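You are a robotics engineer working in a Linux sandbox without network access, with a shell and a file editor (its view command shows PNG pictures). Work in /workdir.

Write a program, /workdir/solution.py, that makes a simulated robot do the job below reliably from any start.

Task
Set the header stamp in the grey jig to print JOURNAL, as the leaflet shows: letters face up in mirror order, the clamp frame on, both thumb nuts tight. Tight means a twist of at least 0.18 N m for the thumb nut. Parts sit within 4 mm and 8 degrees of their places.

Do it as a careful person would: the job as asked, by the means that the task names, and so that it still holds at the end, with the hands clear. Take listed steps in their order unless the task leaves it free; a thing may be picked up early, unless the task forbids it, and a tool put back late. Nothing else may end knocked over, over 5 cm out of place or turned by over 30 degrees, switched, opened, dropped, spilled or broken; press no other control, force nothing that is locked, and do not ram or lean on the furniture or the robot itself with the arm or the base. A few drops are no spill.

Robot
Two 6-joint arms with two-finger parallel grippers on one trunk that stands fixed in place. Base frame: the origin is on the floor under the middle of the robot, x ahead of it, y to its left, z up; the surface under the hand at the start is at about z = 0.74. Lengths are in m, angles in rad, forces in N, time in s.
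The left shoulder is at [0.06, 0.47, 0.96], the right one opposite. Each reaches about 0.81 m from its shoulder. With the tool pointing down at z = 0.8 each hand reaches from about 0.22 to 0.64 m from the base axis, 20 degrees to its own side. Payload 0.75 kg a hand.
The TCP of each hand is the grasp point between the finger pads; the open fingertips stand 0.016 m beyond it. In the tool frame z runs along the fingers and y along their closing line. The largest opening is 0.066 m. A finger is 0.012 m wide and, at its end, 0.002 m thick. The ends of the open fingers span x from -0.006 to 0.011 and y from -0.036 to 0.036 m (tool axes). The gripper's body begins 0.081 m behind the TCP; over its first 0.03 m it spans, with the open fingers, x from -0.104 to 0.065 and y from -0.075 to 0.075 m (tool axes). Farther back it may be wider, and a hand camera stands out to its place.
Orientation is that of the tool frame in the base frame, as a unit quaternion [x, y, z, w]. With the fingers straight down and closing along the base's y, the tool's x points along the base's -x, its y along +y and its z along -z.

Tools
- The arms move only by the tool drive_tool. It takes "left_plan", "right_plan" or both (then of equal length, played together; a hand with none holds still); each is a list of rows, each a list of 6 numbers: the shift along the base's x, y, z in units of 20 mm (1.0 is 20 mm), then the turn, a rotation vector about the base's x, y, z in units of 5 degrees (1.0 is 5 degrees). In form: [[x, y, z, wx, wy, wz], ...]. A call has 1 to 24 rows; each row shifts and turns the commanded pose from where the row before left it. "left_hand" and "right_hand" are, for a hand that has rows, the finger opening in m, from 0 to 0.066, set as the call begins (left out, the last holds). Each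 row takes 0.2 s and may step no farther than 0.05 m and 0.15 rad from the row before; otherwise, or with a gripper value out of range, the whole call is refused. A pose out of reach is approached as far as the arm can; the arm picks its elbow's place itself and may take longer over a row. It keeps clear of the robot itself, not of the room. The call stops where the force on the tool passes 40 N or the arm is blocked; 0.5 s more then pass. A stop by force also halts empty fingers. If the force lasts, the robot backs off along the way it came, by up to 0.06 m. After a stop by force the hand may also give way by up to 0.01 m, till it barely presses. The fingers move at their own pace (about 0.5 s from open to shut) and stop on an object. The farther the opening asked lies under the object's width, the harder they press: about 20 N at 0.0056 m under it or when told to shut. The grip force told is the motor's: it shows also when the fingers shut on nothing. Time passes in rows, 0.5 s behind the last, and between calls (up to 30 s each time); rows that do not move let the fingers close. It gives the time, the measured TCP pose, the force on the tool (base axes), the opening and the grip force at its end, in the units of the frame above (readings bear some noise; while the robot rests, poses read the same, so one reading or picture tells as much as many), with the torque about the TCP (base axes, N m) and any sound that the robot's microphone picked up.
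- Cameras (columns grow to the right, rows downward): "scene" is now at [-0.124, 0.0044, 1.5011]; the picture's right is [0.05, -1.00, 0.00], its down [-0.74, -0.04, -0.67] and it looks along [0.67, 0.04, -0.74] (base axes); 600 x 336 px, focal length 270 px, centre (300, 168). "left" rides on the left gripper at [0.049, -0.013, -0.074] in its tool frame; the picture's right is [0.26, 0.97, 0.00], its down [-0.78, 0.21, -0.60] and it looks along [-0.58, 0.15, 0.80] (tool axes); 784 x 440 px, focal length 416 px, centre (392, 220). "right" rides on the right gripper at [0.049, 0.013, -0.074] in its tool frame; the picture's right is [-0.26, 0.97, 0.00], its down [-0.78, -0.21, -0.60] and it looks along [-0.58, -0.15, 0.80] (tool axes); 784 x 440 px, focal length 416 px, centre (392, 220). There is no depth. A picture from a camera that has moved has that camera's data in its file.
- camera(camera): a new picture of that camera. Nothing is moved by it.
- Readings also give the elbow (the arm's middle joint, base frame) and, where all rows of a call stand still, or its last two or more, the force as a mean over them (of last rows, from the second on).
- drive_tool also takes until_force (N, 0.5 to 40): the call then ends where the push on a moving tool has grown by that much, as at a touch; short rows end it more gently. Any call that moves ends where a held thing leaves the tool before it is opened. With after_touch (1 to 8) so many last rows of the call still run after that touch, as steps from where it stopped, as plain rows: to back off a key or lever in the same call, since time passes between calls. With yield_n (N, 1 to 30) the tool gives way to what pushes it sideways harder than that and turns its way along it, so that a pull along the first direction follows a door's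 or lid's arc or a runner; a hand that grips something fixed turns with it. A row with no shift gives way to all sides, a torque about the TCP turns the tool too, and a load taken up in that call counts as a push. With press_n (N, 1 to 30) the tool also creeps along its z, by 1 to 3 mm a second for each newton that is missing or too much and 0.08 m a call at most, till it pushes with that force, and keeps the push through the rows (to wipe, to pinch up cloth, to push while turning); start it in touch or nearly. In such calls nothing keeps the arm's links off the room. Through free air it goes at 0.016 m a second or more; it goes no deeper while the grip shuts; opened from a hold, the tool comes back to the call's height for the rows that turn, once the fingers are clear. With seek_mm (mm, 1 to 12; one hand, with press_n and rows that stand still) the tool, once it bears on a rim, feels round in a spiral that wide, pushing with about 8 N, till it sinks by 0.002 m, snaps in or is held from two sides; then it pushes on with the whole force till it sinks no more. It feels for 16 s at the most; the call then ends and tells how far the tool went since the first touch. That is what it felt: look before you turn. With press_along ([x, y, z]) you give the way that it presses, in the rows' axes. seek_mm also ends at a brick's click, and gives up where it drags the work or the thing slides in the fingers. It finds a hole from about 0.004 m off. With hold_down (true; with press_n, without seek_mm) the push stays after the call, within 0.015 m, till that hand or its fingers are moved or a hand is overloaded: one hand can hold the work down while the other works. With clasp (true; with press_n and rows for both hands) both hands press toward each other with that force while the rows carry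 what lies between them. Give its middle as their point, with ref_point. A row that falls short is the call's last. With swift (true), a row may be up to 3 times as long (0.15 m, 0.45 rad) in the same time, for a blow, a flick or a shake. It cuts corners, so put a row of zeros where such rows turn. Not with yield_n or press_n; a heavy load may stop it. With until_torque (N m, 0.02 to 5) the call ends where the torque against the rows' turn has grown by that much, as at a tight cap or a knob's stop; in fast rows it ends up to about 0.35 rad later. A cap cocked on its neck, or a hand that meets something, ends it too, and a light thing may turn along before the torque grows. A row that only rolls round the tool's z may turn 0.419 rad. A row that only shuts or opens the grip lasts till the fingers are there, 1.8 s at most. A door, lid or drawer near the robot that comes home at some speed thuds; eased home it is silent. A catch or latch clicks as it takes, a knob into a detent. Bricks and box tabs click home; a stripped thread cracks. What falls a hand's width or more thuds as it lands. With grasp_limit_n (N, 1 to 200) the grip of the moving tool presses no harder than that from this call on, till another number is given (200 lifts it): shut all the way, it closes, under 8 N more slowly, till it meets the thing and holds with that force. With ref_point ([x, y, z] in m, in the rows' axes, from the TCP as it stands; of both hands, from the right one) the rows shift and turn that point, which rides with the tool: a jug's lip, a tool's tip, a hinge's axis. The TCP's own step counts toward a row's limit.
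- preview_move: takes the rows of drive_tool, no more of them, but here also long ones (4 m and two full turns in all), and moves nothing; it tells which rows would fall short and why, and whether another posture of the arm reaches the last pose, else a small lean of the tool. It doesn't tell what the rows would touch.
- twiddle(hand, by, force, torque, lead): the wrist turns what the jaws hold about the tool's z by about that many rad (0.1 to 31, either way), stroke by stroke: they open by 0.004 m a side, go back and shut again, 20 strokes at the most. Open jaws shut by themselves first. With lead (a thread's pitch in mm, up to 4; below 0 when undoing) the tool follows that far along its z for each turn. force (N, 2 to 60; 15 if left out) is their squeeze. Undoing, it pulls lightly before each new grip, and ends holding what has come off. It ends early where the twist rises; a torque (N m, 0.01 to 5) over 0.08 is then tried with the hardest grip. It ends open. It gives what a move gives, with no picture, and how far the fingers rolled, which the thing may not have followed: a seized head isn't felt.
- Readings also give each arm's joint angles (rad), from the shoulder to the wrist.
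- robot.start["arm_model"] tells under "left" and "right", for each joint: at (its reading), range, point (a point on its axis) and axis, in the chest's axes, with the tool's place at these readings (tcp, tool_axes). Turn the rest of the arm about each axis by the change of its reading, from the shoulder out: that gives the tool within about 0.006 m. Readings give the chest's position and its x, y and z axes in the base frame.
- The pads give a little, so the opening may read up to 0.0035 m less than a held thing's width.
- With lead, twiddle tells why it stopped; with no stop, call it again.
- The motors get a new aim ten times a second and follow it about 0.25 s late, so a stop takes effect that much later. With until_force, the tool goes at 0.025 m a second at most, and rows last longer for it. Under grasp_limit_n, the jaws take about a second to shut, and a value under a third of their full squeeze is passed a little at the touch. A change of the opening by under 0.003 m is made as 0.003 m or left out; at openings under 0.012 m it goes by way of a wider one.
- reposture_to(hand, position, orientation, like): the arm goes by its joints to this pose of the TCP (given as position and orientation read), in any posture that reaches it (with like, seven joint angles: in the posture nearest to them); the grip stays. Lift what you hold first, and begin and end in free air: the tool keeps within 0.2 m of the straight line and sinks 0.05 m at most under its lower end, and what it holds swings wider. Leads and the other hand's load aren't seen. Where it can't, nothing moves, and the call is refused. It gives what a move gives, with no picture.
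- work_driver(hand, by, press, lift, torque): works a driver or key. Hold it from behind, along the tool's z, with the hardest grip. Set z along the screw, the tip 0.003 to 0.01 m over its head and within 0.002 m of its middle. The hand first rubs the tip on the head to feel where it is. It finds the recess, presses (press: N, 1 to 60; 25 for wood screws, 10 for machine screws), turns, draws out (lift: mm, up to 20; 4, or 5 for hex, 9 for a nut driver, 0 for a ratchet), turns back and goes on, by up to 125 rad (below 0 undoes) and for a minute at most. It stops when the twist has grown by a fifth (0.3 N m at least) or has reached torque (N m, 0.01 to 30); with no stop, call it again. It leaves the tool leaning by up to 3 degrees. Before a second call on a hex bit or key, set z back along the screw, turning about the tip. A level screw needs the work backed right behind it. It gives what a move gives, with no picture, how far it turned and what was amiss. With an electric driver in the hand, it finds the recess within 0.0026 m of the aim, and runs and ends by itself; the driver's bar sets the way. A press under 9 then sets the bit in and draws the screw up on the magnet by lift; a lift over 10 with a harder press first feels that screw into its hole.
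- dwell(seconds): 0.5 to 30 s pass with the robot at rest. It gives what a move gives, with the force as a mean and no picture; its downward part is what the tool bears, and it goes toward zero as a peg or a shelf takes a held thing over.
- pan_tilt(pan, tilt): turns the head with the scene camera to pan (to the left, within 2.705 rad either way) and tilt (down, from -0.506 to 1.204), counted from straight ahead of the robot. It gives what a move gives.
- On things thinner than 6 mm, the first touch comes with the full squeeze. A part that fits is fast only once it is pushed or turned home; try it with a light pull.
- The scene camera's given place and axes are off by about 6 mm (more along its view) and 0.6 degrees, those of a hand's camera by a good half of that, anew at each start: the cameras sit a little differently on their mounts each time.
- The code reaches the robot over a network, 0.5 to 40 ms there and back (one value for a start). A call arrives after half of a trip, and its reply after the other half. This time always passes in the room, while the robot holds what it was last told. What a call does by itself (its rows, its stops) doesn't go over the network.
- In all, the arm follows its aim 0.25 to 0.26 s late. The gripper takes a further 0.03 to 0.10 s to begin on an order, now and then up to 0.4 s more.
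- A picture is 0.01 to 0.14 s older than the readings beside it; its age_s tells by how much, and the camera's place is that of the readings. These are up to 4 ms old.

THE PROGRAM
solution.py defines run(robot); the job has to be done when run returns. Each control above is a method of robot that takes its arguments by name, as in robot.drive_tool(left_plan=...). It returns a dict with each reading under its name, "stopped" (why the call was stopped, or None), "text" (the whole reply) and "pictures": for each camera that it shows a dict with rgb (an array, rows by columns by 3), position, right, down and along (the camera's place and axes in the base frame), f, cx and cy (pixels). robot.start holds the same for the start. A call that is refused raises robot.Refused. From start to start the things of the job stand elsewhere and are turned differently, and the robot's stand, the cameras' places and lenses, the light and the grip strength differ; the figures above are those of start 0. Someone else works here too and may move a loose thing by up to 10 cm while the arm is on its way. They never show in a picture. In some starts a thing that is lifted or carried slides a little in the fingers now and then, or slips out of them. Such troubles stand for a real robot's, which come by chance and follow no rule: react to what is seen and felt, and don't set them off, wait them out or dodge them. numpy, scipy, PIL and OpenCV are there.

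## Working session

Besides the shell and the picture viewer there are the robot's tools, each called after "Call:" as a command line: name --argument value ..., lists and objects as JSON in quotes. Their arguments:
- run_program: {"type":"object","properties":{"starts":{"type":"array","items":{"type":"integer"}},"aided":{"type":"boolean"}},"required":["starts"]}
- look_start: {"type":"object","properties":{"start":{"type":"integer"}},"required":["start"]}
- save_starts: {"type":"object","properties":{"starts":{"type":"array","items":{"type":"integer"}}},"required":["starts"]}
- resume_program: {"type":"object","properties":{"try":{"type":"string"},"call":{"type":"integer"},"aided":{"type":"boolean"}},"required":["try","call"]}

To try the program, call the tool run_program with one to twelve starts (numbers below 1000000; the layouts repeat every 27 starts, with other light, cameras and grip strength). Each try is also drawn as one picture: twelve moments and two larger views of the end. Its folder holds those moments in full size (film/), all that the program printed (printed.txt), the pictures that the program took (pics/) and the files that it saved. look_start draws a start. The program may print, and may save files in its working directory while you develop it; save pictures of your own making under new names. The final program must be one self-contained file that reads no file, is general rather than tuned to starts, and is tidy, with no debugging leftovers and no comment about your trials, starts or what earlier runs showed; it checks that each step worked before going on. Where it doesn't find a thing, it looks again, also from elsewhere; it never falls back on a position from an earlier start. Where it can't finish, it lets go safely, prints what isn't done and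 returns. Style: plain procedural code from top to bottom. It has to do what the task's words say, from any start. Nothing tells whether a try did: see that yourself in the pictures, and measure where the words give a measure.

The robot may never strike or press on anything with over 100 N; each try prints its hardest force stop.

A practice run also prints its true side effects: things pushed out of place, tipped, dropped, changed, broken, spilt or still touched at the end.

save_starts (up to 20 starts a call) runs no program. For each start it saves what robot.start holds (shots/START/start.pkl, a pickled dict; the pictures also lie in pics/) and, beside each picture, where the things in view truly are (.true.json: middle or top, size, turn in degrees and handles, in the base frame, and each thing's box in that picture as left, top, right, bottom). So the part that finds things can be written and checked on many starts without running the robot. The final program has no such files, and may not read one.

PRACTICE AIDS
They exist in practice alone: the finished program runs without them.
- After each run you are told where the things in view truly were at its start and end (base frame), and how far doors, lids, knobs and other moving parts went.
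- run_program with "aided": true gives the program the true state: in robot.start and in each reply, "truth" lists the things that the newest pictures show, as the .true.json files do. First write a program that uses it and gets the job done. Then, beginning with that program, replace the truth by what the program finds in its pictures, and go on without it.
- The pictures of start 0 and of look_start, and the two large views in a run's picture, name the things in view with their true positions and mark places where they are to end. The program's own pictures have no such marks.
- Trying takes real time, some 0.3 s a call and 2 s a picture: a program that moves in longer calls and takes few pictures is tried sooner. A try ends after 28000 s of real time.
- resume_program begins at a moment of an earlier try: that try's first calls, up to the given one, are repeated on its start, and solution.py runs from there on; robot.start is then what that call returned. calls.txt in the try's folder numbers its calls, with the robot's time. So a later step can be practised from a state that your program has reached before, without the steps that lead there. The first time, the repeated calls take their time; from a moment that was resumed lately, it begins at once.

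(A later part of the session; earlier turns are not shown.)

View /workdir/runs/025_start28/film.png

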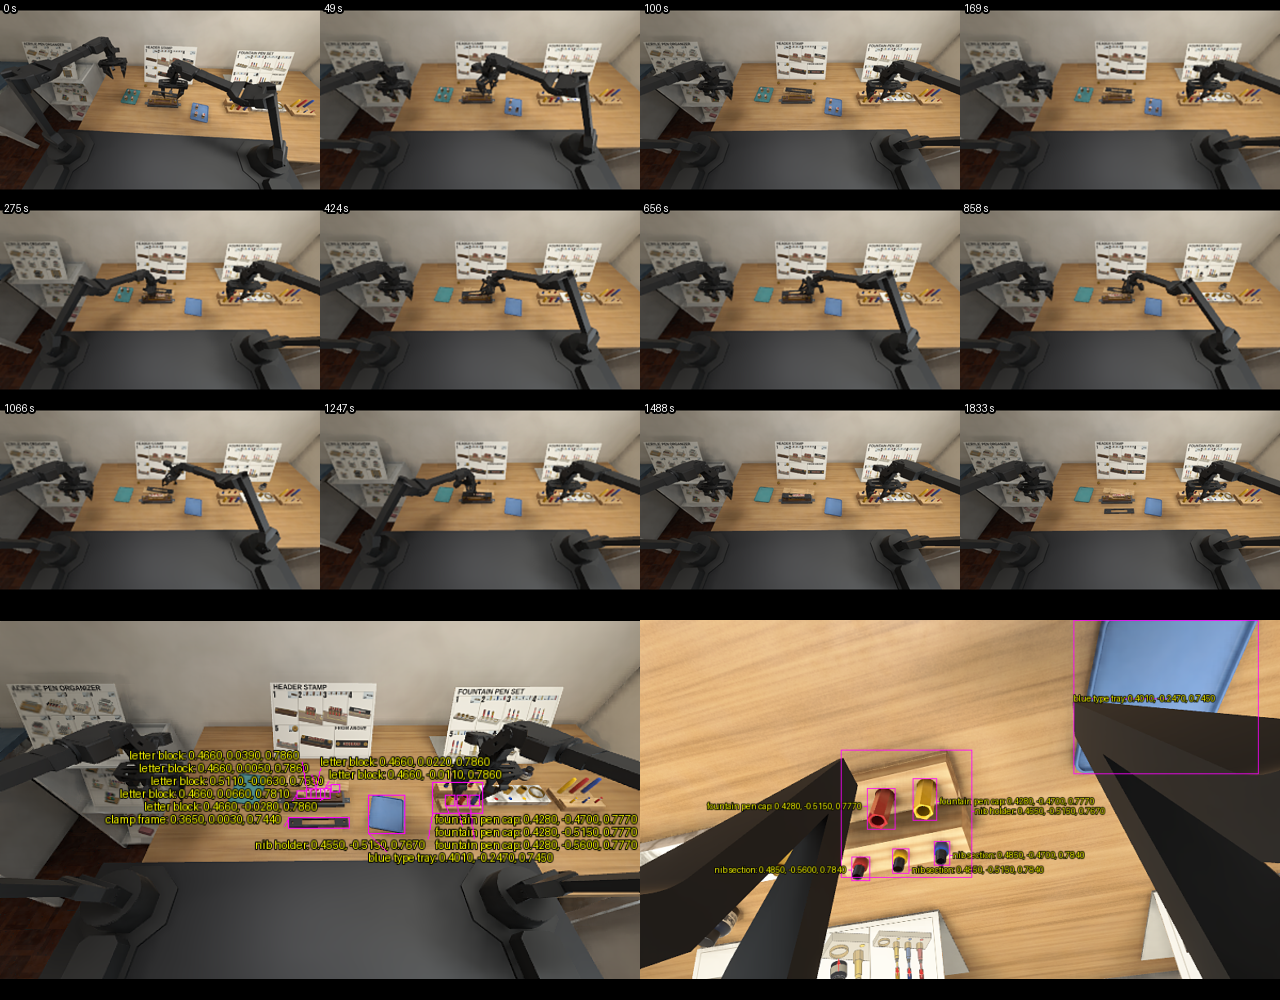

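```bash
cd /workdir; grep -v "      miss \|fingers\|  stamp \|travel" runs/025_start28/log.txt | cut -c1-190 | sed -n 1,150p
```

```text
[4 8s]  scan ['470.0 21.0 740.0 0.0 0.0 0.0', '465.0 70.0 740.0 0.0 0.0 0.0', '575.0 -7.0 740.0 0.0 0.0 -8.0']
[33 76s] STAMP True 467.1 20.2 740.0 0.0 0.0 0.3 [array([ 32.75,  -3.93,  -0.93, -98.72,   2.37, -34.72,   1.36,   3.61,   0.51,   5.51,  -3.  ,  -1.56,  -2.63,  -0.49,  -0.13]), array([-19.
[36 80s]  scan ['561.0 0.2 748.0 0.0 0.0 -6.0', '568.0 140.2 748.0 0.0 0.0 1.0', '561.0 -159.8 748.0 0.0 0.0 8.0']
[38 95s]   refind frame True score 0.85 alike 0.80 n 259 moved -4.3 6.0 2.8 0.2 -1.2 -1.3 | truth-est [-5.6 -1.2  3.2] yaw -0.7 tilt 0
[43 104s]   noticed J  490.7 257.3 742.5 -0.1 -0.0 -7.6 lean 0 | truth-est [-2.7 -0.4  1. ] yaw 0.6 tilt 0
[43 104s]   noticed N  557.1 249.3 743.0 0.2 -0.0 -7.3 lean 0 | truth-est [-3.1 -1.3  0.5] yaw 0.3 tilt 0
[43 104s]   noticed A  497.1 307.7 742.2 0.1 -0.1 -7.3 lean 0 | truth-est [-2.1 -1.6  1.3] yaw 0.3 tilt 0
[43 104s]   noticed L  563.5 299.3 742.9 -0.0 -0.0 -8.1 lean 0 | truth-est [-3.5 -1.3  0.6] yaw 1.1 tilt 0
[43 104s]   noticed first nut  654.3 178.2 740.2 -0.0 -0.1 -0.0 lean 0 | truth-est [-3.3 -1.2 -0.7] yaw 19.0 tilt 0
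[48 121s]   noticed O  378.2 -214.6 743.0 0.0 -0.1 -12.8 lean 0 | truth-est [-3.2 -0.4  0.5] yaw -0.2 tilt 0
[48 121s]   noticed U  443.1 -229.8 742.7 -0.0 -0.0 -13.2 lean 0 | truth-est [-4.1 -0.2  0.8] yaw 0.2 tilt 0
[48 121s]   noticed R  367.0 -264.3 741.5 -0.1 -0.0 -12.4 lean 0 | truth-est [-4.   0.3  2. ] yaw -0.6 tilt 0
[52 134s]   noticed second nut  640.5 -130.6 740.2 0.0 -0.1 -0.0 lean 0 | truth-est [-2.5 -0.4 -0.7] yaw -14.0 tilt 0
[52 134s] PART J real 206s cpu 41s
[52 134s]  SEATED J False 22.7 287.6 -27.5 -0.1 -0.0 -7.8 in stamp 23.6 236.6 2.5 -0.1 -0.0 -7.8
[52 134s]  plan J left cost 5.2 final True w 20.0 tool in part [ 0.   5.6 35. ] z [-0.   -0.42 -0.91] x [-0.  -0.9  0.4] to 468.0 -30.2 770.0 0.0 0.0 0.2 lean 0
[55 144s]   refind J True score 0.84 alike 0.89 n 113 moved -0.3 0.3 1.3 0.2 -0.2 0.5 | truth-est [-2.4 -0.6 -0.2] yaw 0.1 tilt 0
[55 144s]  SEATED J False 22.5 287.8 -26.3 0.2 -0.2 -7.2 in stamp 23.3 236.9 3.7 0.2 -0.2 -7.2
[56 146s]    line_up True -0.1 -0.4 -0.3 -0.1 -0.2 -0.2 z 7.7
[57 146s]    sink -0.1 -0.4 -0.2 -0.1 -0.3 -0.2 in stamp 23.2 236.5 3.5 0.1 -0.5 -7.4
[58 147s]  plan left left cost 4.2 final True w 20.0 tool in part [-0.3  4.8 34.3] z [ 0.   -0.43 -0.91] x [-0.  -0.9  0.4] to 468.0 -30.2 770.0 0.0 0.0 0.2 lean 0
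[60 151s]   grip True score 0.69 alike 0.00 n 54 moved -0.1 -0.3 0.6 -0.0 -0.3 0.1 gap 18.9 | truth-est [-2.7  0.3  0.6] yaw -0.2 tilt 0
[61 153s]    line_up True 0.3 1.3 -2.6 0.4 0.2 0.2 z 67.0
[63 156s]    line_up True -0.4 -0.7 0.7 -0.2 -0.1 0.0 z 41.0
[64 158s]    sink 0.3 -0.5 0.2 -0.1 -0.3 0.1 in stamp 0.3 -47.9 29.7 -0.1 -0.3 0.1
[65 159s]    swing 3 [ 0. -6.  0.] in stamp 1.0 -51.7 29.8 -1.5 -0.0 0.2
[66 159s]    swing 1 [ 0.  -3.8  0. ] in stamp 0.8 -51.6 29.8 -1.4 -0.1 0.0
[70 164s]   refind J True score 0.81 alike 0.89 n 89 moved 0.1 -0.9 1.1 -0.1 -0.1 -0.2 | truth-est [-3.7  0.3 -1.3] yaw -0.0 tilt 0
[70 164s]  SEATED J True 0.6 -1.3 0.8 -1.4 -0.2 -0.1 in stamp 0.6 -52.2 30.8 -1.4 -0.2 -0.1
[70 164s] DONE J True
[70 164s] PART O real 254s cpu 44s
[70 164s]  SEATED O False -89.9 -199.1 -27.0 0.0 -0.1 -13.0 in stamp -90.4 -234.8 3.0 0.0 -0.1 -13.0
[70 164s]  plan O right cost 4.0 final True w 20.0 tool in part [ 0.   0.2 35.6] z [-0.    0.26 -0.97] x [-0.   1.   0.3] to 468.1 -15.5 770.0 0.0 0.0 0.2 lean 0
[73 174s]   refind O True score 0.87 alike 0.85 n 128 moved -0.4 -0.1 0.7 -0.2 0.0 -0.2 | truth-est [-2.8 -0.3 -0.2] yaw 0.1 tilt 0
[73 174s]  SEATED O False -90.3 -199.2 -26.3 -0.1 -0.1 -13.2 in stamp -90.8 -234.9 3.7 -0.1 -0.1 -13.2
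[75 177s]    line_up True 0.1 -0.7 0.6 -0.1 -0.0 -0.1 z 7.7
[76 178s]    sink -0.0 -0.9 -0.6 -0.2 0.1 -0.2 in stamp -90.9 -235.7 3.1 -0.3 -0.1 -13.4
[77 179s]  plan right right cost 3.4 final True w 20.0 tool in part [ 0.3 -0.1 34.9] z [ 0.    0.26 -0.97] x [0.  1.  0.3] to 468.1 -15.5 770.0 0.0 0.0 0.2 lean 0
[79 183s]   grip True score 0.74 alike 0.00 n 75 moved 0.3 0.5 0.0 0.2 0.1 0.1 gap 18.9 | truth-est [-2.6 -0.6 -0. ] yaw -0.1 tilt 1
[80 185s]    line_up True -0.2 1.3 2.2 0.3 -0.3 -0.2 z 67.0
[83 190s]    line_up True -0.2 -0.1 0.3 0.0 0.2 0.0 z 41.0
[84 191s]    sink 0.8 -0.6 2.1 -0.1 0.1 -0.0 in stamp 0.8 -33.1 31.6 -0.1 0.1 -0.0
[85 192s]    swing 3 [ 0.  -5.8  0. ] in stamp 0.5 -34.1 29.7 -0.8 -0.2 0.1
[86 192s]    swing 1 [ 0. -1.  0.] in stamp 0.5 -34.2 29.8 -0.8 -0.2 0.1
[90 196s]   refind O True score 0.89 alike 0.86 n 123 moved -0.2 0.0 0.9 0.3 -0.2 0.3 | truth-est [-3.2 -0.5 -1.2] yaw -0.5 tilt 0
[90 196s]   refind J True score 0.86 alike 0.85 n 97 moved -0.5 0.5 -0.2 0.2 -0.2 0.8 | truth-est [-3.2 -0.1 -1.1] yaw -0.8 tilt 0
[90 196s]  SEATED O True 0.5 2.0 0.7 -0.5 -0.4 0.4 in stamp 0.5 -34.0 30.7 -0.5 -0.4 0.4
[90 196s] DONE O True
[90 196s] PART U real 302s cpu 47s
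[90 196s]  SEATED U False -24.7 -233.3 -27.3 -0.0 -0.0 -13.3 in stamp -25.3 -250.1 2.7 -0.0 -0.0 -13.3
[90 196s]  plan U right cost 7.2 final True w 20.0 tool in part [ 0.   1.2 35.6] z [-0.    0.26 -0.97] x [-0.   1.   0.3] to 467.8 3.5 770.0 0.0 0.0 0.1 lean 0
[92 202s]   refind U True score 0.91 alike 0.86 n 132 moved -1.4 0.1 1.0 -0.2 -0.3 0.2 | truth-est [-2.6 -0.3 -0.2] yaw -0.0 tilt 0
[92 202s]  SEATED U False -26.1 -233.2 -26.3 -0.2 -0.3 -13.1 in stamp -26.7 -250.0 3.7 -0.2 -0.3 -13.1
[93 204s]    line_up True 0.9 -0.7 1.3 -0.1 -0.3 -0.0 z 7.7
[94 205s]    sink -1.7 -0.8 -1.0 -0.1 0.3 -0.0 in stamp -28.4 -250.8 2.7 -0.3 -0.0 -13.1
[95 206s]  plan right right cost 6.4 final True w 20.0 tool in part [-0.8  0.3 34.5] z [-0.    0.26 -0.97] x [0.  1.  0.3] to 467.8 3.5 770.0 0.0 0.0 0.1 lean 0
[97 210s]   grip True score 0.69 alike 0.00 n 76 moved -0.3 -0.1 0.6 0.2 -0.9 0.1 gap 18.9 | truth-est [-3.5 -0.5 -0.5] yaw -1.1 tilt 1
[99 213s]    line_up True -1.4 -1.1 -0.4 -0.3 0.2 -0.1 z 67.0
[100 215s]    line_up True 0.2 -0.0 -0.6 0.2 -0.2 0.3 z 41.0
[101 216s]    sink 0.8 -1.1 0.8 -0.1 0.0 -0.3 in stamp 0.8 -14.5 30.3 -0.1 0.0 -0.3
[102 217s]    swing 3 [ 0.  -7.3  0. ] in stamp 0.6 -17.2 30.2 -1.2 -0.1 0.3
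[103 218s]    swing 1 [ 0.  -2.8  0. ] in stamp 1.2 -16.8 30.1 -1.0 -0.2 0.1
[107 222s]   refind U True score 0.84 alike 0.86 n 134 moved -0.3 0.8 0.1 0.5 -0.1 0.2 | truth-est [-2.6 -0.5 -0.7] yaw -0.4 tilt 0
[107 222s]   refind O True score 0.87 alike 0.85 n 101 moved 0.4 -0.2 -0.1 0.1 0.0 -0.5 | truth-est [-2.6 -1.3 -1.1] yaw -0.0 tilt 0
[107 222s]  SEATED U True 0.7 1.1 0.2 -0.4 -0.3 0.2 in stamp 0.7 -16.1 30.2 -0.4 -0.3 0.2
[107 222s] DONE U True
[107 222s] PART R real 349s cpu 51s
[107 222s]  SEATED R False -101.0 -284.8 -28.5 -0.1 -0.0 -12.5 in stamp -101.7 -284.5 1.5 -0.1 -0.0 -12.5
[107 222s]  plan R right cost 9.6 final False w 20.0 tool in part [-0. -0. 36.] z [ 0.  0. -1.] x [-0. -1. -0.] to 365.0 -5.0 740.0 0.0 0.0 0.0 lean 0
[110 232s]   refind R True score 0.84 alike 0.90 n 136 moved -0.2 0.9 1.7 -0.1 0.2 -0.6 | truth-est [-3.9 -0.6  0.3] yaw 0.0 tilt 0
[110 232s]  SEATED R False -101.2 -283.9 -26.8 -0.2 0.1 -13.2 in stamp -101.9 -283.7 3.2 -0.2 0.1 -13.2
[111 233s]    line_up True -0.1 0.5 -1.0 0.0 0.0 0.1 z 7.2
[112 234s]    sink -0.8 -0.0 0.4 -0.1 0.1 0.1 in stamp -102.7 -283.7 3.6 -0.3 0.2 -13.1
[113 235s]  plan right right cost 8.9 final False w 20.0 tool in part [-0.6 -0.1 35.2] z [ 0. -0. -1.] x [ 0. -1.  0.] to 365.0 -5.0 740.0 0.0 0.0 60.0 lean 0
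[115 241s]   grip True score 0.80 alike 0.00 n 84 moved -0.6 0.3 0.4 0.1 -0.2 0.0 gap 18.9 | truth-est [-3.1 -1.1  0.9] yaw 0.1 tilt 0
[116 242s]    line_up True -1.9 -0.6 -1.4 -0.2 0.1 -0.0 z 5.0
[117 243s]    sink -1.2 -1.2 1.5 -0.2 0.1 0.1 in stamp -104.3 -26.4 -1.0 -0.1 0.2 59.9
[121 248s]   refind R True score 0.80 alike 0.86 n 132 moved 0.1 -0.2 0.0 0.1 -0.2 -0.1 | truth-est [-2.9 -0.6  1.4] yaw 0.0 tilt 0
[121 248s]  SEATED R False -104.1 -26.9 -30.9 -0.1 -0.0 59.8 in stamp -104.2 -26.6 -0.9 -0.1 -0.0 59.8
[121 248s]  plan R left cost 2.6 final True w 20.0 tool in part [-0.   6.8 35.6] z [ 0.   -0.26 -0.97] x [-0.   1.  -0.3] to 468.0 20.5 770.0 0.0 0.0 0.1 lean 0
[125 260s]   refind R True score 0.87 alike 0.83 n 132 moved 0.1 -0.9 -0.2 0.1 0.1 0.1 | truth-est [-3.1  0.4  1.7] yaw -0.0 tilt 0
[125 260s]  SEATED R False -103.9 -27.9 -31.2 0.1 -0.0 59.9 in stamp -104.0 -27.5 -1.2 0.1 -0.0 59.9
[126 261s]    line_up True 0.8 -0.3 0.1 -0.1 -0.1 0.0 z 2.8
[127 262s]    sink 0.1 0.2 -0.1 0.0 -0.0 0.1 in stamp -103.9 -27.3 -1.3 0.1 -0.1 59.9
[128 263s]  plan left left cost 1.3 final True w 20.0 tool in part [ 0.   7.2 35.1] z [-0.   -0.26 -0.97] x [ 0.   1.  -0.3] to 468.0 20.5 770.0 0.0 0.0 0.2 lean 0
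[130 268s]   grip True score 0.83 alike 0.00 n 80 moved 0.1 -0.2 0.4 -0.2 -0.1 -0.0 gap 18.9 | truth-est [-2.7  0.8  0.1] yaw -0.8 tilt 0
[131 270s]    line_up True -0.0 -0.4 -0.4 -0.0 -0.2 0.2 z 67.0
[135 276s]    line_up True 0.6 -0.6 2.2 -0.3 -0.1 0.1 z 41.0
[136 278s]    sink 0.0 0.2 1.1 -0.2 -0.3 0.0 in stamp 0.0 3.7 30.6 -0.2 -0.3 0.0
[137 279s]    swing 3 [ 0.  -9.3  0. ] in stamp -0.2 -3.5 30.0 -1.9 0.2 0.3
[138 279s]    swing 1 [ 0.  -7.2  0. ] in stamp 0.2 -3.8 29.9 -2.0 0.1 0.2
[142 283s]   refind R True score 0.81 alike 0.79 n 131 moved 0.1 0.1 0.6 -0.0 -0.5 -0.3 | truth-est [-3.1  0.8 -1. ] yaw -0.0 tilt 0
[142 283s]   refind U True score 0.91 alike 0.86 n 82 moved -0.1 -3.2 0.0 0.4 -0.1 0.0 | truth-est [-3.5 -0.2 -0.7] yaw -0.4 tilt 0
[142 283s]  SEATED R True 0.2 -1.1 0.5 -2.0 -0.5 -0.1 in stamp 0.2 -3.7 30.5 -2.0 -0.5 -0.1
[142 283s] DONE R True
[142 283s] PART N real 451s cpu 60s
[142 283s]  SEATED N False 89.0 215.3 -27.0 0.2 -0.0 -7.5 in stamp 89.6 228.7 3.0 0.2 -0.0 -7.5
[142 283s]  plan N left cost 1.6 final True w 20.0 tool in part [-0.   4.9 35.8] z [ 0.   -0.17 -0.98] x [-0.   1.  -0.2] to 468.1 34.1 770.0 0.0 0.0 0.1 lean 0
[144 288s]   refind N True score 0.53 alike 0.65 n 142 moved -0.5 -0.0 0.4 -0.1 -0.3 0.1 | truth-est [-2.5 -1.2  0.2] yaw 0.2 tilt 0
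[144 288s]  SEATED N False 88.5 215.3 -26.7 0.1 -0.3 -7.3 in stamp 89.0 228.8 3.3 0.1 -0.3 -7.3
[145 290s]    line_up True -0.4 0.6 0.7 0.1 0.3 0.1 z 7.3
[146 291s]    sink -0.5 1.0 0.1 0.2 0.3 0.1 in stamp 88.5 229.8 3.4 0.3 0.0 -7.2
[147 292s]  plan left left cost 0.8 final True w 20.0 tool in part [-0.6  5.5 33.6] z [-0.01 -0.17 -0.99] x [ 0.   1.  -0.2] to 468.1 34.0 770.0 0.0 0.0 0.1 lean 0
[149 296s]   grip True score 0.80 alike 0.00 n 84 moved -0.6 -0.5 0.9 0.2 0.2 -0.5 gap 18.9 | truth-est [-2.9  0.1  0.1] yaw 0.2 tilt 1
[150 300s]    line_up True 1.5 -0.4 0.8 0.1 -0.1 -0.0 z 67.0
[153 305s]    line_up True 0.4 -0.5 0.9 -0.0 -0.0 -0.0 z 41.0
[154 306s]    sink -0.3 0.9 0.1 0.0 -0.2 0.3 in stamp -0.3 18.1 29.6 0.0 -0.2 0.3
[155 307s]    swing 3 [ 0.  -7.4  0. ] in stamp 0.7 13.0 29.8 -1.7 -0.2 -0.1
[156 308s]    swing 1 [ 0.  -5.1  0. ] in stamp 0.7 12.9 29.8 -1.7 -0.2 -0.1
[160 312s]   refind N True score 0.77 alike 0.82 n 150 moved -0.5 0.3 0.4 0.2 -0.2 0.2 | truth-est [-3.2  0.2 -0.6] yaw -0.2 tilt 0
[160 312s]   refind R True score 0.88 alike 0.90 n 104 moved 0.1 0.1 -0.3 0.3 -0.0 -0.0 | truth-est [-3.2 -0.2 -0.7] yaw -0.0 tilt 0
[160 312s]  SEATED N True 0.2 -0.5 0.2 -1.5 -0.4 0.1 in stamp 0.2 13.2 30.2 -1.5 -0.4 0.1
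[160 312s] DONE N True
[160 312s] PART A real 500s cpu 65s
[160 312s]  SEATED A False 29.1 256.6 -27.8 0.1 -0.1 -7.4 in stamp 29.7 287.4 2.2 0.1 -0.1 -7.4
[160 312s]  plan A left cost 1.2 final True w 20.0 tool in part [-0.   4.9 35.8] z [ 0.   -0.17 -0.98] x [-0.   1.  -0.2] to 468.1 51.1 770.0 0.0 0.0 0.1 lean 0
[162 316s]   refind A True score 0.53 alike 0.62 n 140 moved 0.3 -0.6 0.3 -0.0 -0.1 0.5 | truth-est [-2.4 -1.1  1. ] yaw -0.3 tilt 0
[162 316s]  SEATED A False 29.3 255.9 -27.5 0.1 -0.2 -6.9 in stamp 29.9 286.7 2.5 0.1 -0.2 -6.9
[164 320s]    line_up True -1.1 -0.0 -0.1 0.2 -0.1 -0.1 z 6.5
[165 320s]    sink -1.1 0.3 -0.4 0.3 0.0 -0.1 in stamp 28.9 287.0 2.0 0.4 -0.2 -6.9
[166 321s]  plan left left cost 0.5 final True w 20.0 tool in part [-1.1  4.5 35.2] z [-0.   -0.17 -0.98] x [ 0.   1.  -0.2] to 468.1 51.2 770.0 0.0 0.0 0.1 lean 0
[168 325s]   grip True score 0.84 alike 0.00 n 80 moved -1.1 -0.7 2.8 -0.2 0.1 -0.5 gap 18.9 | truth-est [-3.1  0.4  0.7] yaw -0.6 tilt 1
[170 331s]    line_up True 0.1 0.1 1.4 -0.0 -0.0 0.1 z 67.0
[171 332s]    line_up True 0.6 0.1 1.0 -0.1 0.1 -0.2 z 41.0
[172 333s]    sink 0.1 -0.3 0.2 -0.2 0.1 0.0 in stamp 0.1 34.1 29.7 -0.2 0.1 0.0
[173 334s]    swing 3 [ 0.  -6.2  0. ] in stamp 0.9 30.2 29.7 -1.4 -0.0 0.2
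[174 335s]    swing 1 [ 0.  -3.9  0. ] in stamp 0.9 30.1 29.7 -1.4 -0.1 0.0
[178 339s]   refind A True score 0.89 alike 0.81 n 138 moved -0.2 0.3 0.1 1.2 -0.5 -0.0 | truth-est [-3.6  0.2 -0.3] yaw -0.1 tilt 0
[178 339s]   refind N True score 0.87 alike 0.86 n 123 moved 0.3 -0.6 -0.2 0.3 -0.1 -0.3 | truth-est [-3.5  0.8 -0.5] yaw 0.1 tilt 0
[178 339s]  SEATED A True 0.6 -0.5 -0.2 -0.2 -0.6 -0.0 in stamp 0.6 30.4 29.8 -0.2 -0.6 -0.0
[178 339s] DONE A True
[178 339s] PART L real 542s cpu 70s
[178 339s]  SEATED L False 95.4 232.5 -27.1 -0.0 -0.0 -8.2 in stamp 95.9 278.8 2.9 -0.0 -0.0 -8.2
[178 339s]  plan L left cost 1.5 final True w 20.0 tool in part [-0.  3. 36.] z [ 0.   -0.09 -1.  ] x [-0.   1.  -0.1] to 468.1 66.8 770.0 0.0 0.0 0.1 lean 0
[180 343s]   refind L True score 0.92 alike 0.84 n 113 moved -0.3 -0.8 1.5 0.3 -0.3 1.0 | truth-est [-3.  -0.4 -0.9] yaw 0.1 tilt 0
[180 343s]  SEATED L False 94.8 231.8 -25.6 0.3 -0.3 -7.2 in stamp 95.2 278.1 4.4 0.3 -0.3 -7.2
[182 347s]    line_up True -0.7 -0.2 1.3 -0.2 -0.2 -0.2 z 8.4
[183 348s]    sink -2.0 0.3 -2.1 0.1 0.3 -0.2 in stamp 93.2 278.4 2.3 0.3 -0.0 -7.4
[184 349s]  plan left left cost 1.1 final True w 20.0 tool in part [-1.2  2.9 33.9] z [-0.   -0.09 -1.  ] x [ 0.   1.  -0.1] to 468.4 66.7 770.0 0.0 0.0 0.1 lean 0
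[186 353s]   grip True score 0.67 alike 0.00 n 61 moved -0.2 -0.3 0.9 0.3 -1.2 0.4 gap 18.9 | truth-est [-3.1  0.7  0.5] yaw -0.6 tilt 0
[187 355s]    line_up True -0.0 0.9 -0.6 0.1 -0.0 0.1 z 67.0
[189 358s]    line_up True -0.4 0.8 -0.1 -0.1 -0.1 -0.0 z 41.0
[190 359s]    sink 0.0 0.4 -0.3 -0.0 -0.0 0.1 in stamp 0.0 49.0 29.2 -0.0 -0.0 0.1
[194 363s]   refind L True score 0.91 alike 0.87 n 99 moved -0.5 0.8 1.0 -0.1 -0.2 -0.3 | truth-est [-2.8 -0.  -0.7] yaw -0.9 tilt 0
[194 363s]   refind A True score 0.91 alike 0.84 n 109 moved -0.5 0.9 -0.0 0.3 0.1 -0.0 | truth-est [-3.1  0.4 -0.2] yaw -0.1 tilt 0
[194 363s]  SEATED L True -0.4 2.7 0.2 -0.1 -0.2 -0.3 in stamp -0.4 49.7 30.2 -0.1 -0.2 -0.3
[194 363s] DONE L True
[196 368s]   refind J True score 0.79 alike 0.78 n 87 moved 0.2 -0.1 -0.1 0.0 0.0 -0.3 | truth-est [-3.4  0.  -1. ] yaw -0.4 tilt 0
[196 368s]   refind O True score 0.80 alike 0.86 n 108 moved -0.3 -1.7 -0.0 0.3 0.0 -0.1 | truth-est [-3.3 -0.5 -1.1] yaw 0.0 tilt 0
[196 368s]   refind U True score 0.85 alike 0.84 n 93 moved 0.2 0.5 -0.2 0.1 0.0 -0.3 | truth-est [-3.6  0.3 -0.6] yaw -0.1 tilt 0
```

```bash
cd /workdir && grep -v "      miss \|  stamp " runs/025_start28/log.txt | awk -F'[][ ]' '$2>=196 && $2<=300' | cut -c1-175
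```

```text
[196 368s]   refind J True score 0.79 alike 0.78 n 87 moved 0.2 -0.1 -0.1 0.0 0.0 -0.3 | truth-est [-3.4  0.  -1. ] yaw -0.4 tilt 0
[196 368s]   refind O True score 0.80 alike 0.86 n 108 moved -0.3 -1.7 -0.0 0.3 0.0 -0.1 | truth-est [-3.3 -0.5 -1.1] yaw 0.0 tilt 0
[196 368s]   refind U True score 0.85 alike 0.84 n 93 moved 0.2 0.5 -0.2 0.1 0.0 -0.3 | truth-est [-3.6  0.3 -0.6] yaw -0.1 tilt 0
[196 368s]   refind R True score 0.78 alike 0.85 n 103 moved 0.2 0.1 -0.0 0.1 -0.0 -0.6 | truth-est [-3.4  0.7 -0.6] yaw 0.6 tilt 0
[196 368s]   refind N True score 0.80 alike 0.83 n 132 moved 0.1 1.0 -0.1 0.1 0.2 -0.3 | truth-est [-3.7 -0.1 -0.3] yaw 0.3 tilt 0
[196 368s]   refind A True score 0.83 alike 0.82 n 111 moved 0.5 0.1 0.1 -0.2 0.2 -0.1 | truth-est [-3.6  0.2 -0.3] yaw 0.0 tilt 0
[196 368s]   refind L True score 0.87 alike 0.67 n 75 moved 0.2 -0.3 -0.0 0.1 0.0 -0.0 | truth-est [-3.1  0.3 -0.7] yaw -0.8 tilt 0
[196 368s] ROW True
[196 368s] PART frame real 593s cpu 74s
[196 368s]  SEATED frame False 88.3 -14.1 -27.2 0.2 -1.2 -7.4 in stamp 88.2 -14.2 10.8 0.2 -1.2 -7.4
[196 368s]  plan frame right cost 12.0 final True w 40.0 tool in part [ -0.  -36.   18.2] z [ 0.    0.54 -0.84] x [0.  0.8 0.5] to 468.4 20.2 778.0 -0.0 -0.0 -179.9 lean 0
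[197 374s]     travel left True [300. 400. 980.] miss 0.5 -1.2 2.0 0.2 -0.1 -0.0 gap 65.9
[198 379s]     travel right True [545. -70. 831.] miss 0.1 -1.5 -5.0 -0.3 0.2 -0.2 gap 65.9
[199 379s]   refind frame True score 0.86 alike 0.69 n 126 moved -2.6 -1.0 2.6 -0.1 -0.4 -0.5 | truth-est [-2.9 -0.1  0.6] yaw -0.2 tilt 0
[199 379s]  SEATED frame False 86.2 -15.2 -24.6 0.2 -1.6 -7.8 in stamp 86.2 -15.2 13.4 0.2 -1.6 -7.8
[200 382s]    line_up True 0.5 -0.7 -0.6 -0.1 0.1 -0.0 z 17.4
[201 382s]    sink 0.5 -0.8 0.6 -0.1 0.1 -0.1 in stamp 86.8 -15.9 14.0 0.1 -1.4 -7.9
[202 384s]    fingers 0 -> 39.2 force 33.0
[202 384s]  plan right right cost 6.1 final True w 40.0 tool in part [  1.3 -35.9  18.4] z [-0.    0.55 -0.84] x [0.  0.8 0.5] to 467.8 20.3 778.0 0.0 0.0 0.0 lean 0
[203 387s]     travel right True [469. -16. 841.] miss 0.2 0.8 -0.7 -0.3 -0.1 0.0 gap 39.2
[204 387s]   grip True score 0.66 alike 0.00 n 115 moved 0.3 -0.1 -0.7 -1.2 -1.1 0.6 gap 39.2 | truth-est [-1.2  1.   1.5] yaw -0.6 tilt 2
[207 392s]    line_up True -0.6 -0.0 -0.2 -0.0 -0.0 0.2 z 67.0
[208 394s]    sink 0.2 0.9 3.8 0.3 -0.1 0.0 in stamp 0.2 0.9 57.8 0.3 -0.1 0.0
[209 395s]    sink 1.5 1.9 10.4 0.7 -0.4 -0.1 in stamp 1.5 1.9 57.4 0.7 -0.4 -0.1
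[210 398s]    swing 16 [2. 0. 0.] in stamp 3.9 4.1 57.2 1.5 -0.9 -0.0
[211 402s]    swing 16 [3.5 0.  0. ] in stamp 4.6 4.9 57.0 1.5 -0.9 -0.3
[211 402s]  plan right right cost 6.6 final True w 40.0 tool in part [  1.  -36.2  18.3] z [-0.01  0.56 -0.83] x [0.  0.8 0.6] to 467.8 20.3 778.0 0.0 0.0 0.0 lean 0
[212 405s]     travel right True [469. -16. 841.] miss 0.2 0.7 2.2 -0.0 0.0 0.2 gap 39.2
[213 405s]   grip True score 0.86 alike 0.00 n 113 moved 0.5 1.3 0.5 -2.1 0.3 -0.1 gap 39.2 | truth-est [-2.4 -0.5  0.3] yaw -0.1 tilt 3
[216 410s]    line_up True -0.6 0.5 -0.5 -0.0 0.0 0.2 z 67.0
[217 411s]    sink -0.3 -0.1 0.5 -0.0 -0.0 -0.1 in stamp -0.3 -0.1 54.5 -0.0 -0.0 -0.1
[218 412s]    sink -0.7 0.3 2.0 0.1 0.0 0.1 in stamp -0.7 0.3 49.0 0.1 0.0 0.1
[219 413s]    sink 0.4 1.8 11.7 0.7 -0.3 0.3 in stamp 0.4 1.8 47.7 0.7 -0.3 0.3
[220 417s]    swing 16 [2. 0. 0.] in stamp 1.1 2.5 47.1 0.8 -0.8 0.7
[221 421s]    swing 16 [3.5 0.  0. ] in stamp 1.1 3.0 46.3 1.0 -0.8 0.6
[221 421s]  plan right right cost 7.5 final True w 40.0 tool in part [  0.5 -38.1  16.5] z [-0.01  0.59 -0.8 ] x [0.  0.8 0.6] to 467.8 20.3 778.0 0.0 0.0 0.0 lean 0
[222 424s]     travel right True [468. -18. 839.] miss -0.7 0.6 -0.8 -0.1 0.0 0.0 gap 39.2
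[223 424s]   grip True score 0.70 alike 0.00 n 110 moved 0.4 -0.7 -0.9 -2.8 0.3 -0.6 gap 39.2 | truth-est [-2.5 -1.4 -0.2] yaw 0.6 tilt 5
[225 428s]    line_up True -0.7 0.3 0.8 0.1 0.0 -0.0 z 67.0
[226 429s]    sink 0.2 0.6 1.2 0.2 -0.1 -0.1 in stamp 0.2 0.6 55.2 0.2 -0.1 -0.1
[227 430s]    sink -0.1 0.1 1.2 0.2 -0.1 -0.1 in stamp -0.1 0.1 48.2 0.2 -0.1 -0.1
[228 431s]    sink 1.3 2.2 11.0 0.7 -0.4 -0.2 in stamp 1.3 2.2 47.0 0.7 -0.4 -0.2
[229 435s]    swing 16 [2. 0. 0.] in stamp 1.4 2.7 47.1 1.2 -0.2 -0.0
[230 439s]    swing 16 [3.5 0.  0. ] in stamp 1.4 3.1 46.5 1.0 -0.6 0.2
[230 439s]  plan right right cost 8.7 final True w 40.0 tool in part [  0.4 -38.3  15.6] z [-0.01  0.63 -0.77] x [0.  0.8 0.6] to 467.8 20.3 778.0 0.0 0.0 0.0 lean 0
[231 442s]     travel right True [468. -18. 839.] miss 0.4 -0.3 0.8 0.1 -0.3 0.4 gap 39.2
[232 442s]   grip True score 0.73 alike 0.00 n 105 moved 0.0 0.0 -1.9 -4.0 -0.0 -0.3 gap 39.2 | truth-est [-2.  -2.3  0. ] yaw -0.2 tilt 5
[234 446s]    line_up True 0.1 -0.3 0.9 0.3 0.0 -0.1 z 67.0
[235 447s]    sink 0.7 1.2 4.0 0.6 -0.0 -0.3 in stamp 0.7 1.2 58.0 0.6 -0.0 -0.3
[236 451s]    swing 16 [2. 0. 0.] in stamp 0.5 1.2 51.1 0.2 -0.2 -0.2
[237 452s]    sink 1.0 1.7 4.1 0.3 -0.3 -0.3 in stamp 1.0 1.7 51.1 0.3 -0.3 -0.3
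[238 455s]    swing 16 [2. 0. 0.] in stamp 0.9 2.4 48.6 0.3 -0.5 -0.0
[239 456s]    sink 1.3 2.7 12.7 0.8 -0.6 -0.1 in stamp 1.3 2.7 48.7 0.8 -0.6 -0.1
[240 460s]    swing 16 [2. 0. 0.] in stamp 1.4 3.9 47.6 1.1 -0.3 0.1
[241 464s]    swing 16 [3.5 0.  0. ] in stamp 1.4 3.8 46.9 1.2 -0.4 -0.1
[241 464s]  plan right right cost 10.1 final True w 40.0 tool in part [  0.6 -39.4  14.7] z [-0.01  0.69 -0.73] x [0.  0.7 0.7] to 467.8 20.3 778.0 0.0 0.0 0.0 lean 0
[242 468s]     travel right True [468. -19. 838.] miss 1.4 -0.7 0.4 0.1 0.0 -0.2 gap 39.2
[243 468s]   grip True score 0.78 alike 0.00 n 108 moved -0.1 -0.4 -0.7 -2.4 0.6 -0.0 gap 39.2 | truth-est [-2.3 -2.4  1.2] yaw 0.2 tilt 3
[245 471s]    line_up True -0.3 0.6 -0.4 -0.1 0.0 -0.1 z 67.0
[246 472s]    sink -0.8 1.0 3.7 0.2 -0.3 0.1 in stamp -0.8 1.0 57.7 0.2 -0.3 0.1
[247 473s]    sink -1.8 0.4 1.0 -0.1 0.0 -0.1 in stamp -1.8 0.4 48.0 -0.1 0.0 -0.1
[248 474s]    sink 0.2 3.4 10.3 0.9 -0.0 -0.1 in stamp 0.2 3.4 46.3 0.9 -0.0 -0.1
[249 478s]    swing 16 [2. 0. 0.] in stamp 0.7 3.9 46.4 1.3 -0.4 0.0
[250 482s]    swing 16 [3.5 0.  0. ] in stamp 1.1 4.0 46.1 1.4 -0.6 0.2
[250 482s]  plan right NONE
[251 487s]     travel right True [549. -34. 792.] miss -1.8 -0.1 -2.1 -0.2 0.1 -0.0 gap 39.2
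[252 487s]   grip True score 0.83 alike 0.00 n 99 moved 0.2 -0.3 -1.2 -4.3 0.8 -0.4 gap 39.2 | truth-est [-2.4 -3.   0.1] yaw 0.1 tilt 6
[253 488s]    line_up True 1.0 -1.9 1.2 0.2 -0.1 -0.0 z 18.4
[254 489s]    sink 1.3 -1.6 3.6 0.5 0.3 -0.4 in stamp 87.5 -16.7 14.5 0.6 -1.2 -8.2
[255 490s]    fingers 55.0 -> 55.1 force 0.0
[256 493s]     travel right True [549. -34. 792.] miss 0.7 1.3 1.0 0.3 -0.1 0.1 gap 55.1
[257 494s]    fingers 66.0 -> 65.9 force 0.1
[258 494s]   refind frame True score 0.77 alike 0.69 n 158 moved -0.1 -0.7 -0.9 0.4 0.0 0.1 | truth-est [-3.2 -1.8  0.4] yaw 0.1 tilt 0
[258 494s]  SEATED frame False 87.4 -17.4 -24.4 1.0 -1.1 -8.1 in stamp 87.4 -17.5 13.6 1.0 -1.1 -8.1
[258 494s]  plan frame right cost 10.9 final True w 40.0 tool in part [ -0.  -35.5  18.4] z [ 0.    0.5  -0.87] x [0.  0.9 0.5] to 467.8 20.3 778.0 -0.0 -0.0 -180.0 lean 0
[259 498s]     travel right True [544. -68. 831.] miss -0.1 -0.5 0.9 0.1 -0.2 -0.2 gap 65.9
[260 498s]   refind frame True score 0.87 alike 0.71 n 133 moved -0.2 -1.8 0.6 -0.3 -0.1 -0.0 | truth-est [-3.  -0.1 -0.2] yaw 0.1 tilt 0
[260 498s]  SEATED frame False 87.2 -19.2 -23.8 0.8 -1.2 -8.1 in stamp 87.1 -19.3 14.2 0.8 -1.2 -8.1
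[263 504s]    line_up True 0.2 1.4 1.4 0.1 0.1 -0.1 z 18.2
[264 505s]    sink -1.3 -0.5 -2.8 -0.2 0.4 0.1 in stamp 85.8 -19.8 11.4 0.6 -0.8 -8.0
[265 507s]    fingers 0 -> 39.2 force 32.7
[265 507s]  plan right right cost 5.6 final True w 40.0 tool in part [  0.2 -35.9  15.8] z [-0.    0.5  -0.87] x [0.  0.9 0.5] to 467.9 20.4 778.0 0.0 0.0 0.0 lean 0
[266 510s]     travel right True [468. -15. 839.] miss -0.2 -2.1 -6.3 -0.2 0.3 0.1 gap 39.2
[267 510s]   grip True score 0.81 alike 0.00 n 113 moved 0.0 0.7 -0.5 -1.2 0.3 -0.4 gap 39.2 | truth-est [-2.6 -0.  -0.1] yaw 0.3 tilt 2
[271 517s]    line_up True -0.4 -0.4 -1.5 -0.3 0.3 -0.1 z 67.0
[272 518s]    sink 1.0 -0.2 2.4 0.1 -0.4 0.1 in stamp 1.0 -0.2 56.4 0.1 -0.4 0.1
[273 519s]    sink 0.8 0.1 3.1 0.1 -0.5 -0.0 in stamp 0.8 0.1 50.1 0.1 -0.5 -0.0
[274 521s]    sink 1.4 1.9 12.6 0.6 -0.8 0.1 in stamp 1.4 1.9 48.6 0.6 -0.8 0.1
[275 524s]    swing 16 [2. 0. 0.] in stamp 1.5 2.1 48.4 0.9 -0.6 0.2
[276 528s]    swing 16 [3.5 0.  0. ] in stamp 1.6 2.4 47.8 0.8 -0.5 0.3
[276 528s]  plan right right cost 6.0 final True w 40.0 tool in part [  0.3 -36.9  15.5] z [-0.    0.52 -0.86] x [-0.   0.9  0.5] to 467.9 20.4 778.0 0.0 0.0 0.0 lean 0
[277 531s]     travel right True [468. -17. 838.] miss 0.9 0.1 2.1 0.0 -0.3 0.1 gap 39.2
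[278 531s]   grip True score 0.75 alike 0.00 n 109 moved 0.1 0.7 -0.8 -3.3 -0.9 -0.1 gap 39.2 | truth-est [-1.8 -2.4  0.7] yaw -0.0 tilt 3
[284 541s]    line_up True -0.4 -0.3 -1.1 -0.1 -0.0 -0.3 z 67.0
[285 542s]    sink -0.1 1.2 2.8 0.2 0.0 -0.1 in stamp -0.1 1.2 56.8 0.2 0.0 -0.1
[286 544s]    sink 0.6 2.1 7.1 0.4 -0.1 -0.0 in stamp 0.6 2.1 54.1 0.4 -0.1 -0.0
[287 547s]    swing 16 [2. 0. 0.] in stamp 1.7 2.8 53.5 0.5 0.1 -0.2
[288 551s]    swing 16 [3.5 0.  0. ] in stamp 2.6 3.3 51.5 0.6 -0.1 -0.6
[288 551s]  plan right right cost 7.3 final True w 40.0 tool in part [  0.5 -38.4  14. ] z [-0.01  0.56 -0.82] x [0.  0.8 0.6] to 467.9 20.4 778.0 0.0 0.0 0.0 lean 0
[289 555s]     travel right True [468. -18. 837.] miss 0.6 0.4 1.5 0.1 0.2 0.0 gap 39.2
[290 555s]   grip True score 0.70 alike 0.00 n 110 moved 0.1 0.3 1.2 1.2 -0.3 0.1 gap 39.2 | truth-est [-2.5 -2.9  0.2] yaw -0.2 tilt 3
[295 563s]    line_up True -0.6 -0.4 0.9 0.1 -0.1 -0.1 z 67.0
[296 565s]    sink 0.1 1.4 3.1 0.4 -0.0 -0.2 in stamp 0.1 1.4 57.1 0.4 -0.0 -0.2
[297 566s]    sink 1.2 2.3 7.1 0.7 -0.4 -0.3 in stamp 1.2 2.3 54.1 0.7 -0.4 -0.3
[298 570s]    swing 16 [2. 0. 0.] in stamp 1.8 3.0 53.8 0.7 -0.6 -0.0
[299 573s]    swing 16 [3.5 0.  0. ] in stamp 1.9 3.6 51.9 0.9 -0.5 -0.2
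[299 573s]  plan right NONE
[300 578s]     travel right True [550. -37. 792.] miss -0.6 0.8 -0.6 -0.3 -0.1 0.0 gap 39.2
```

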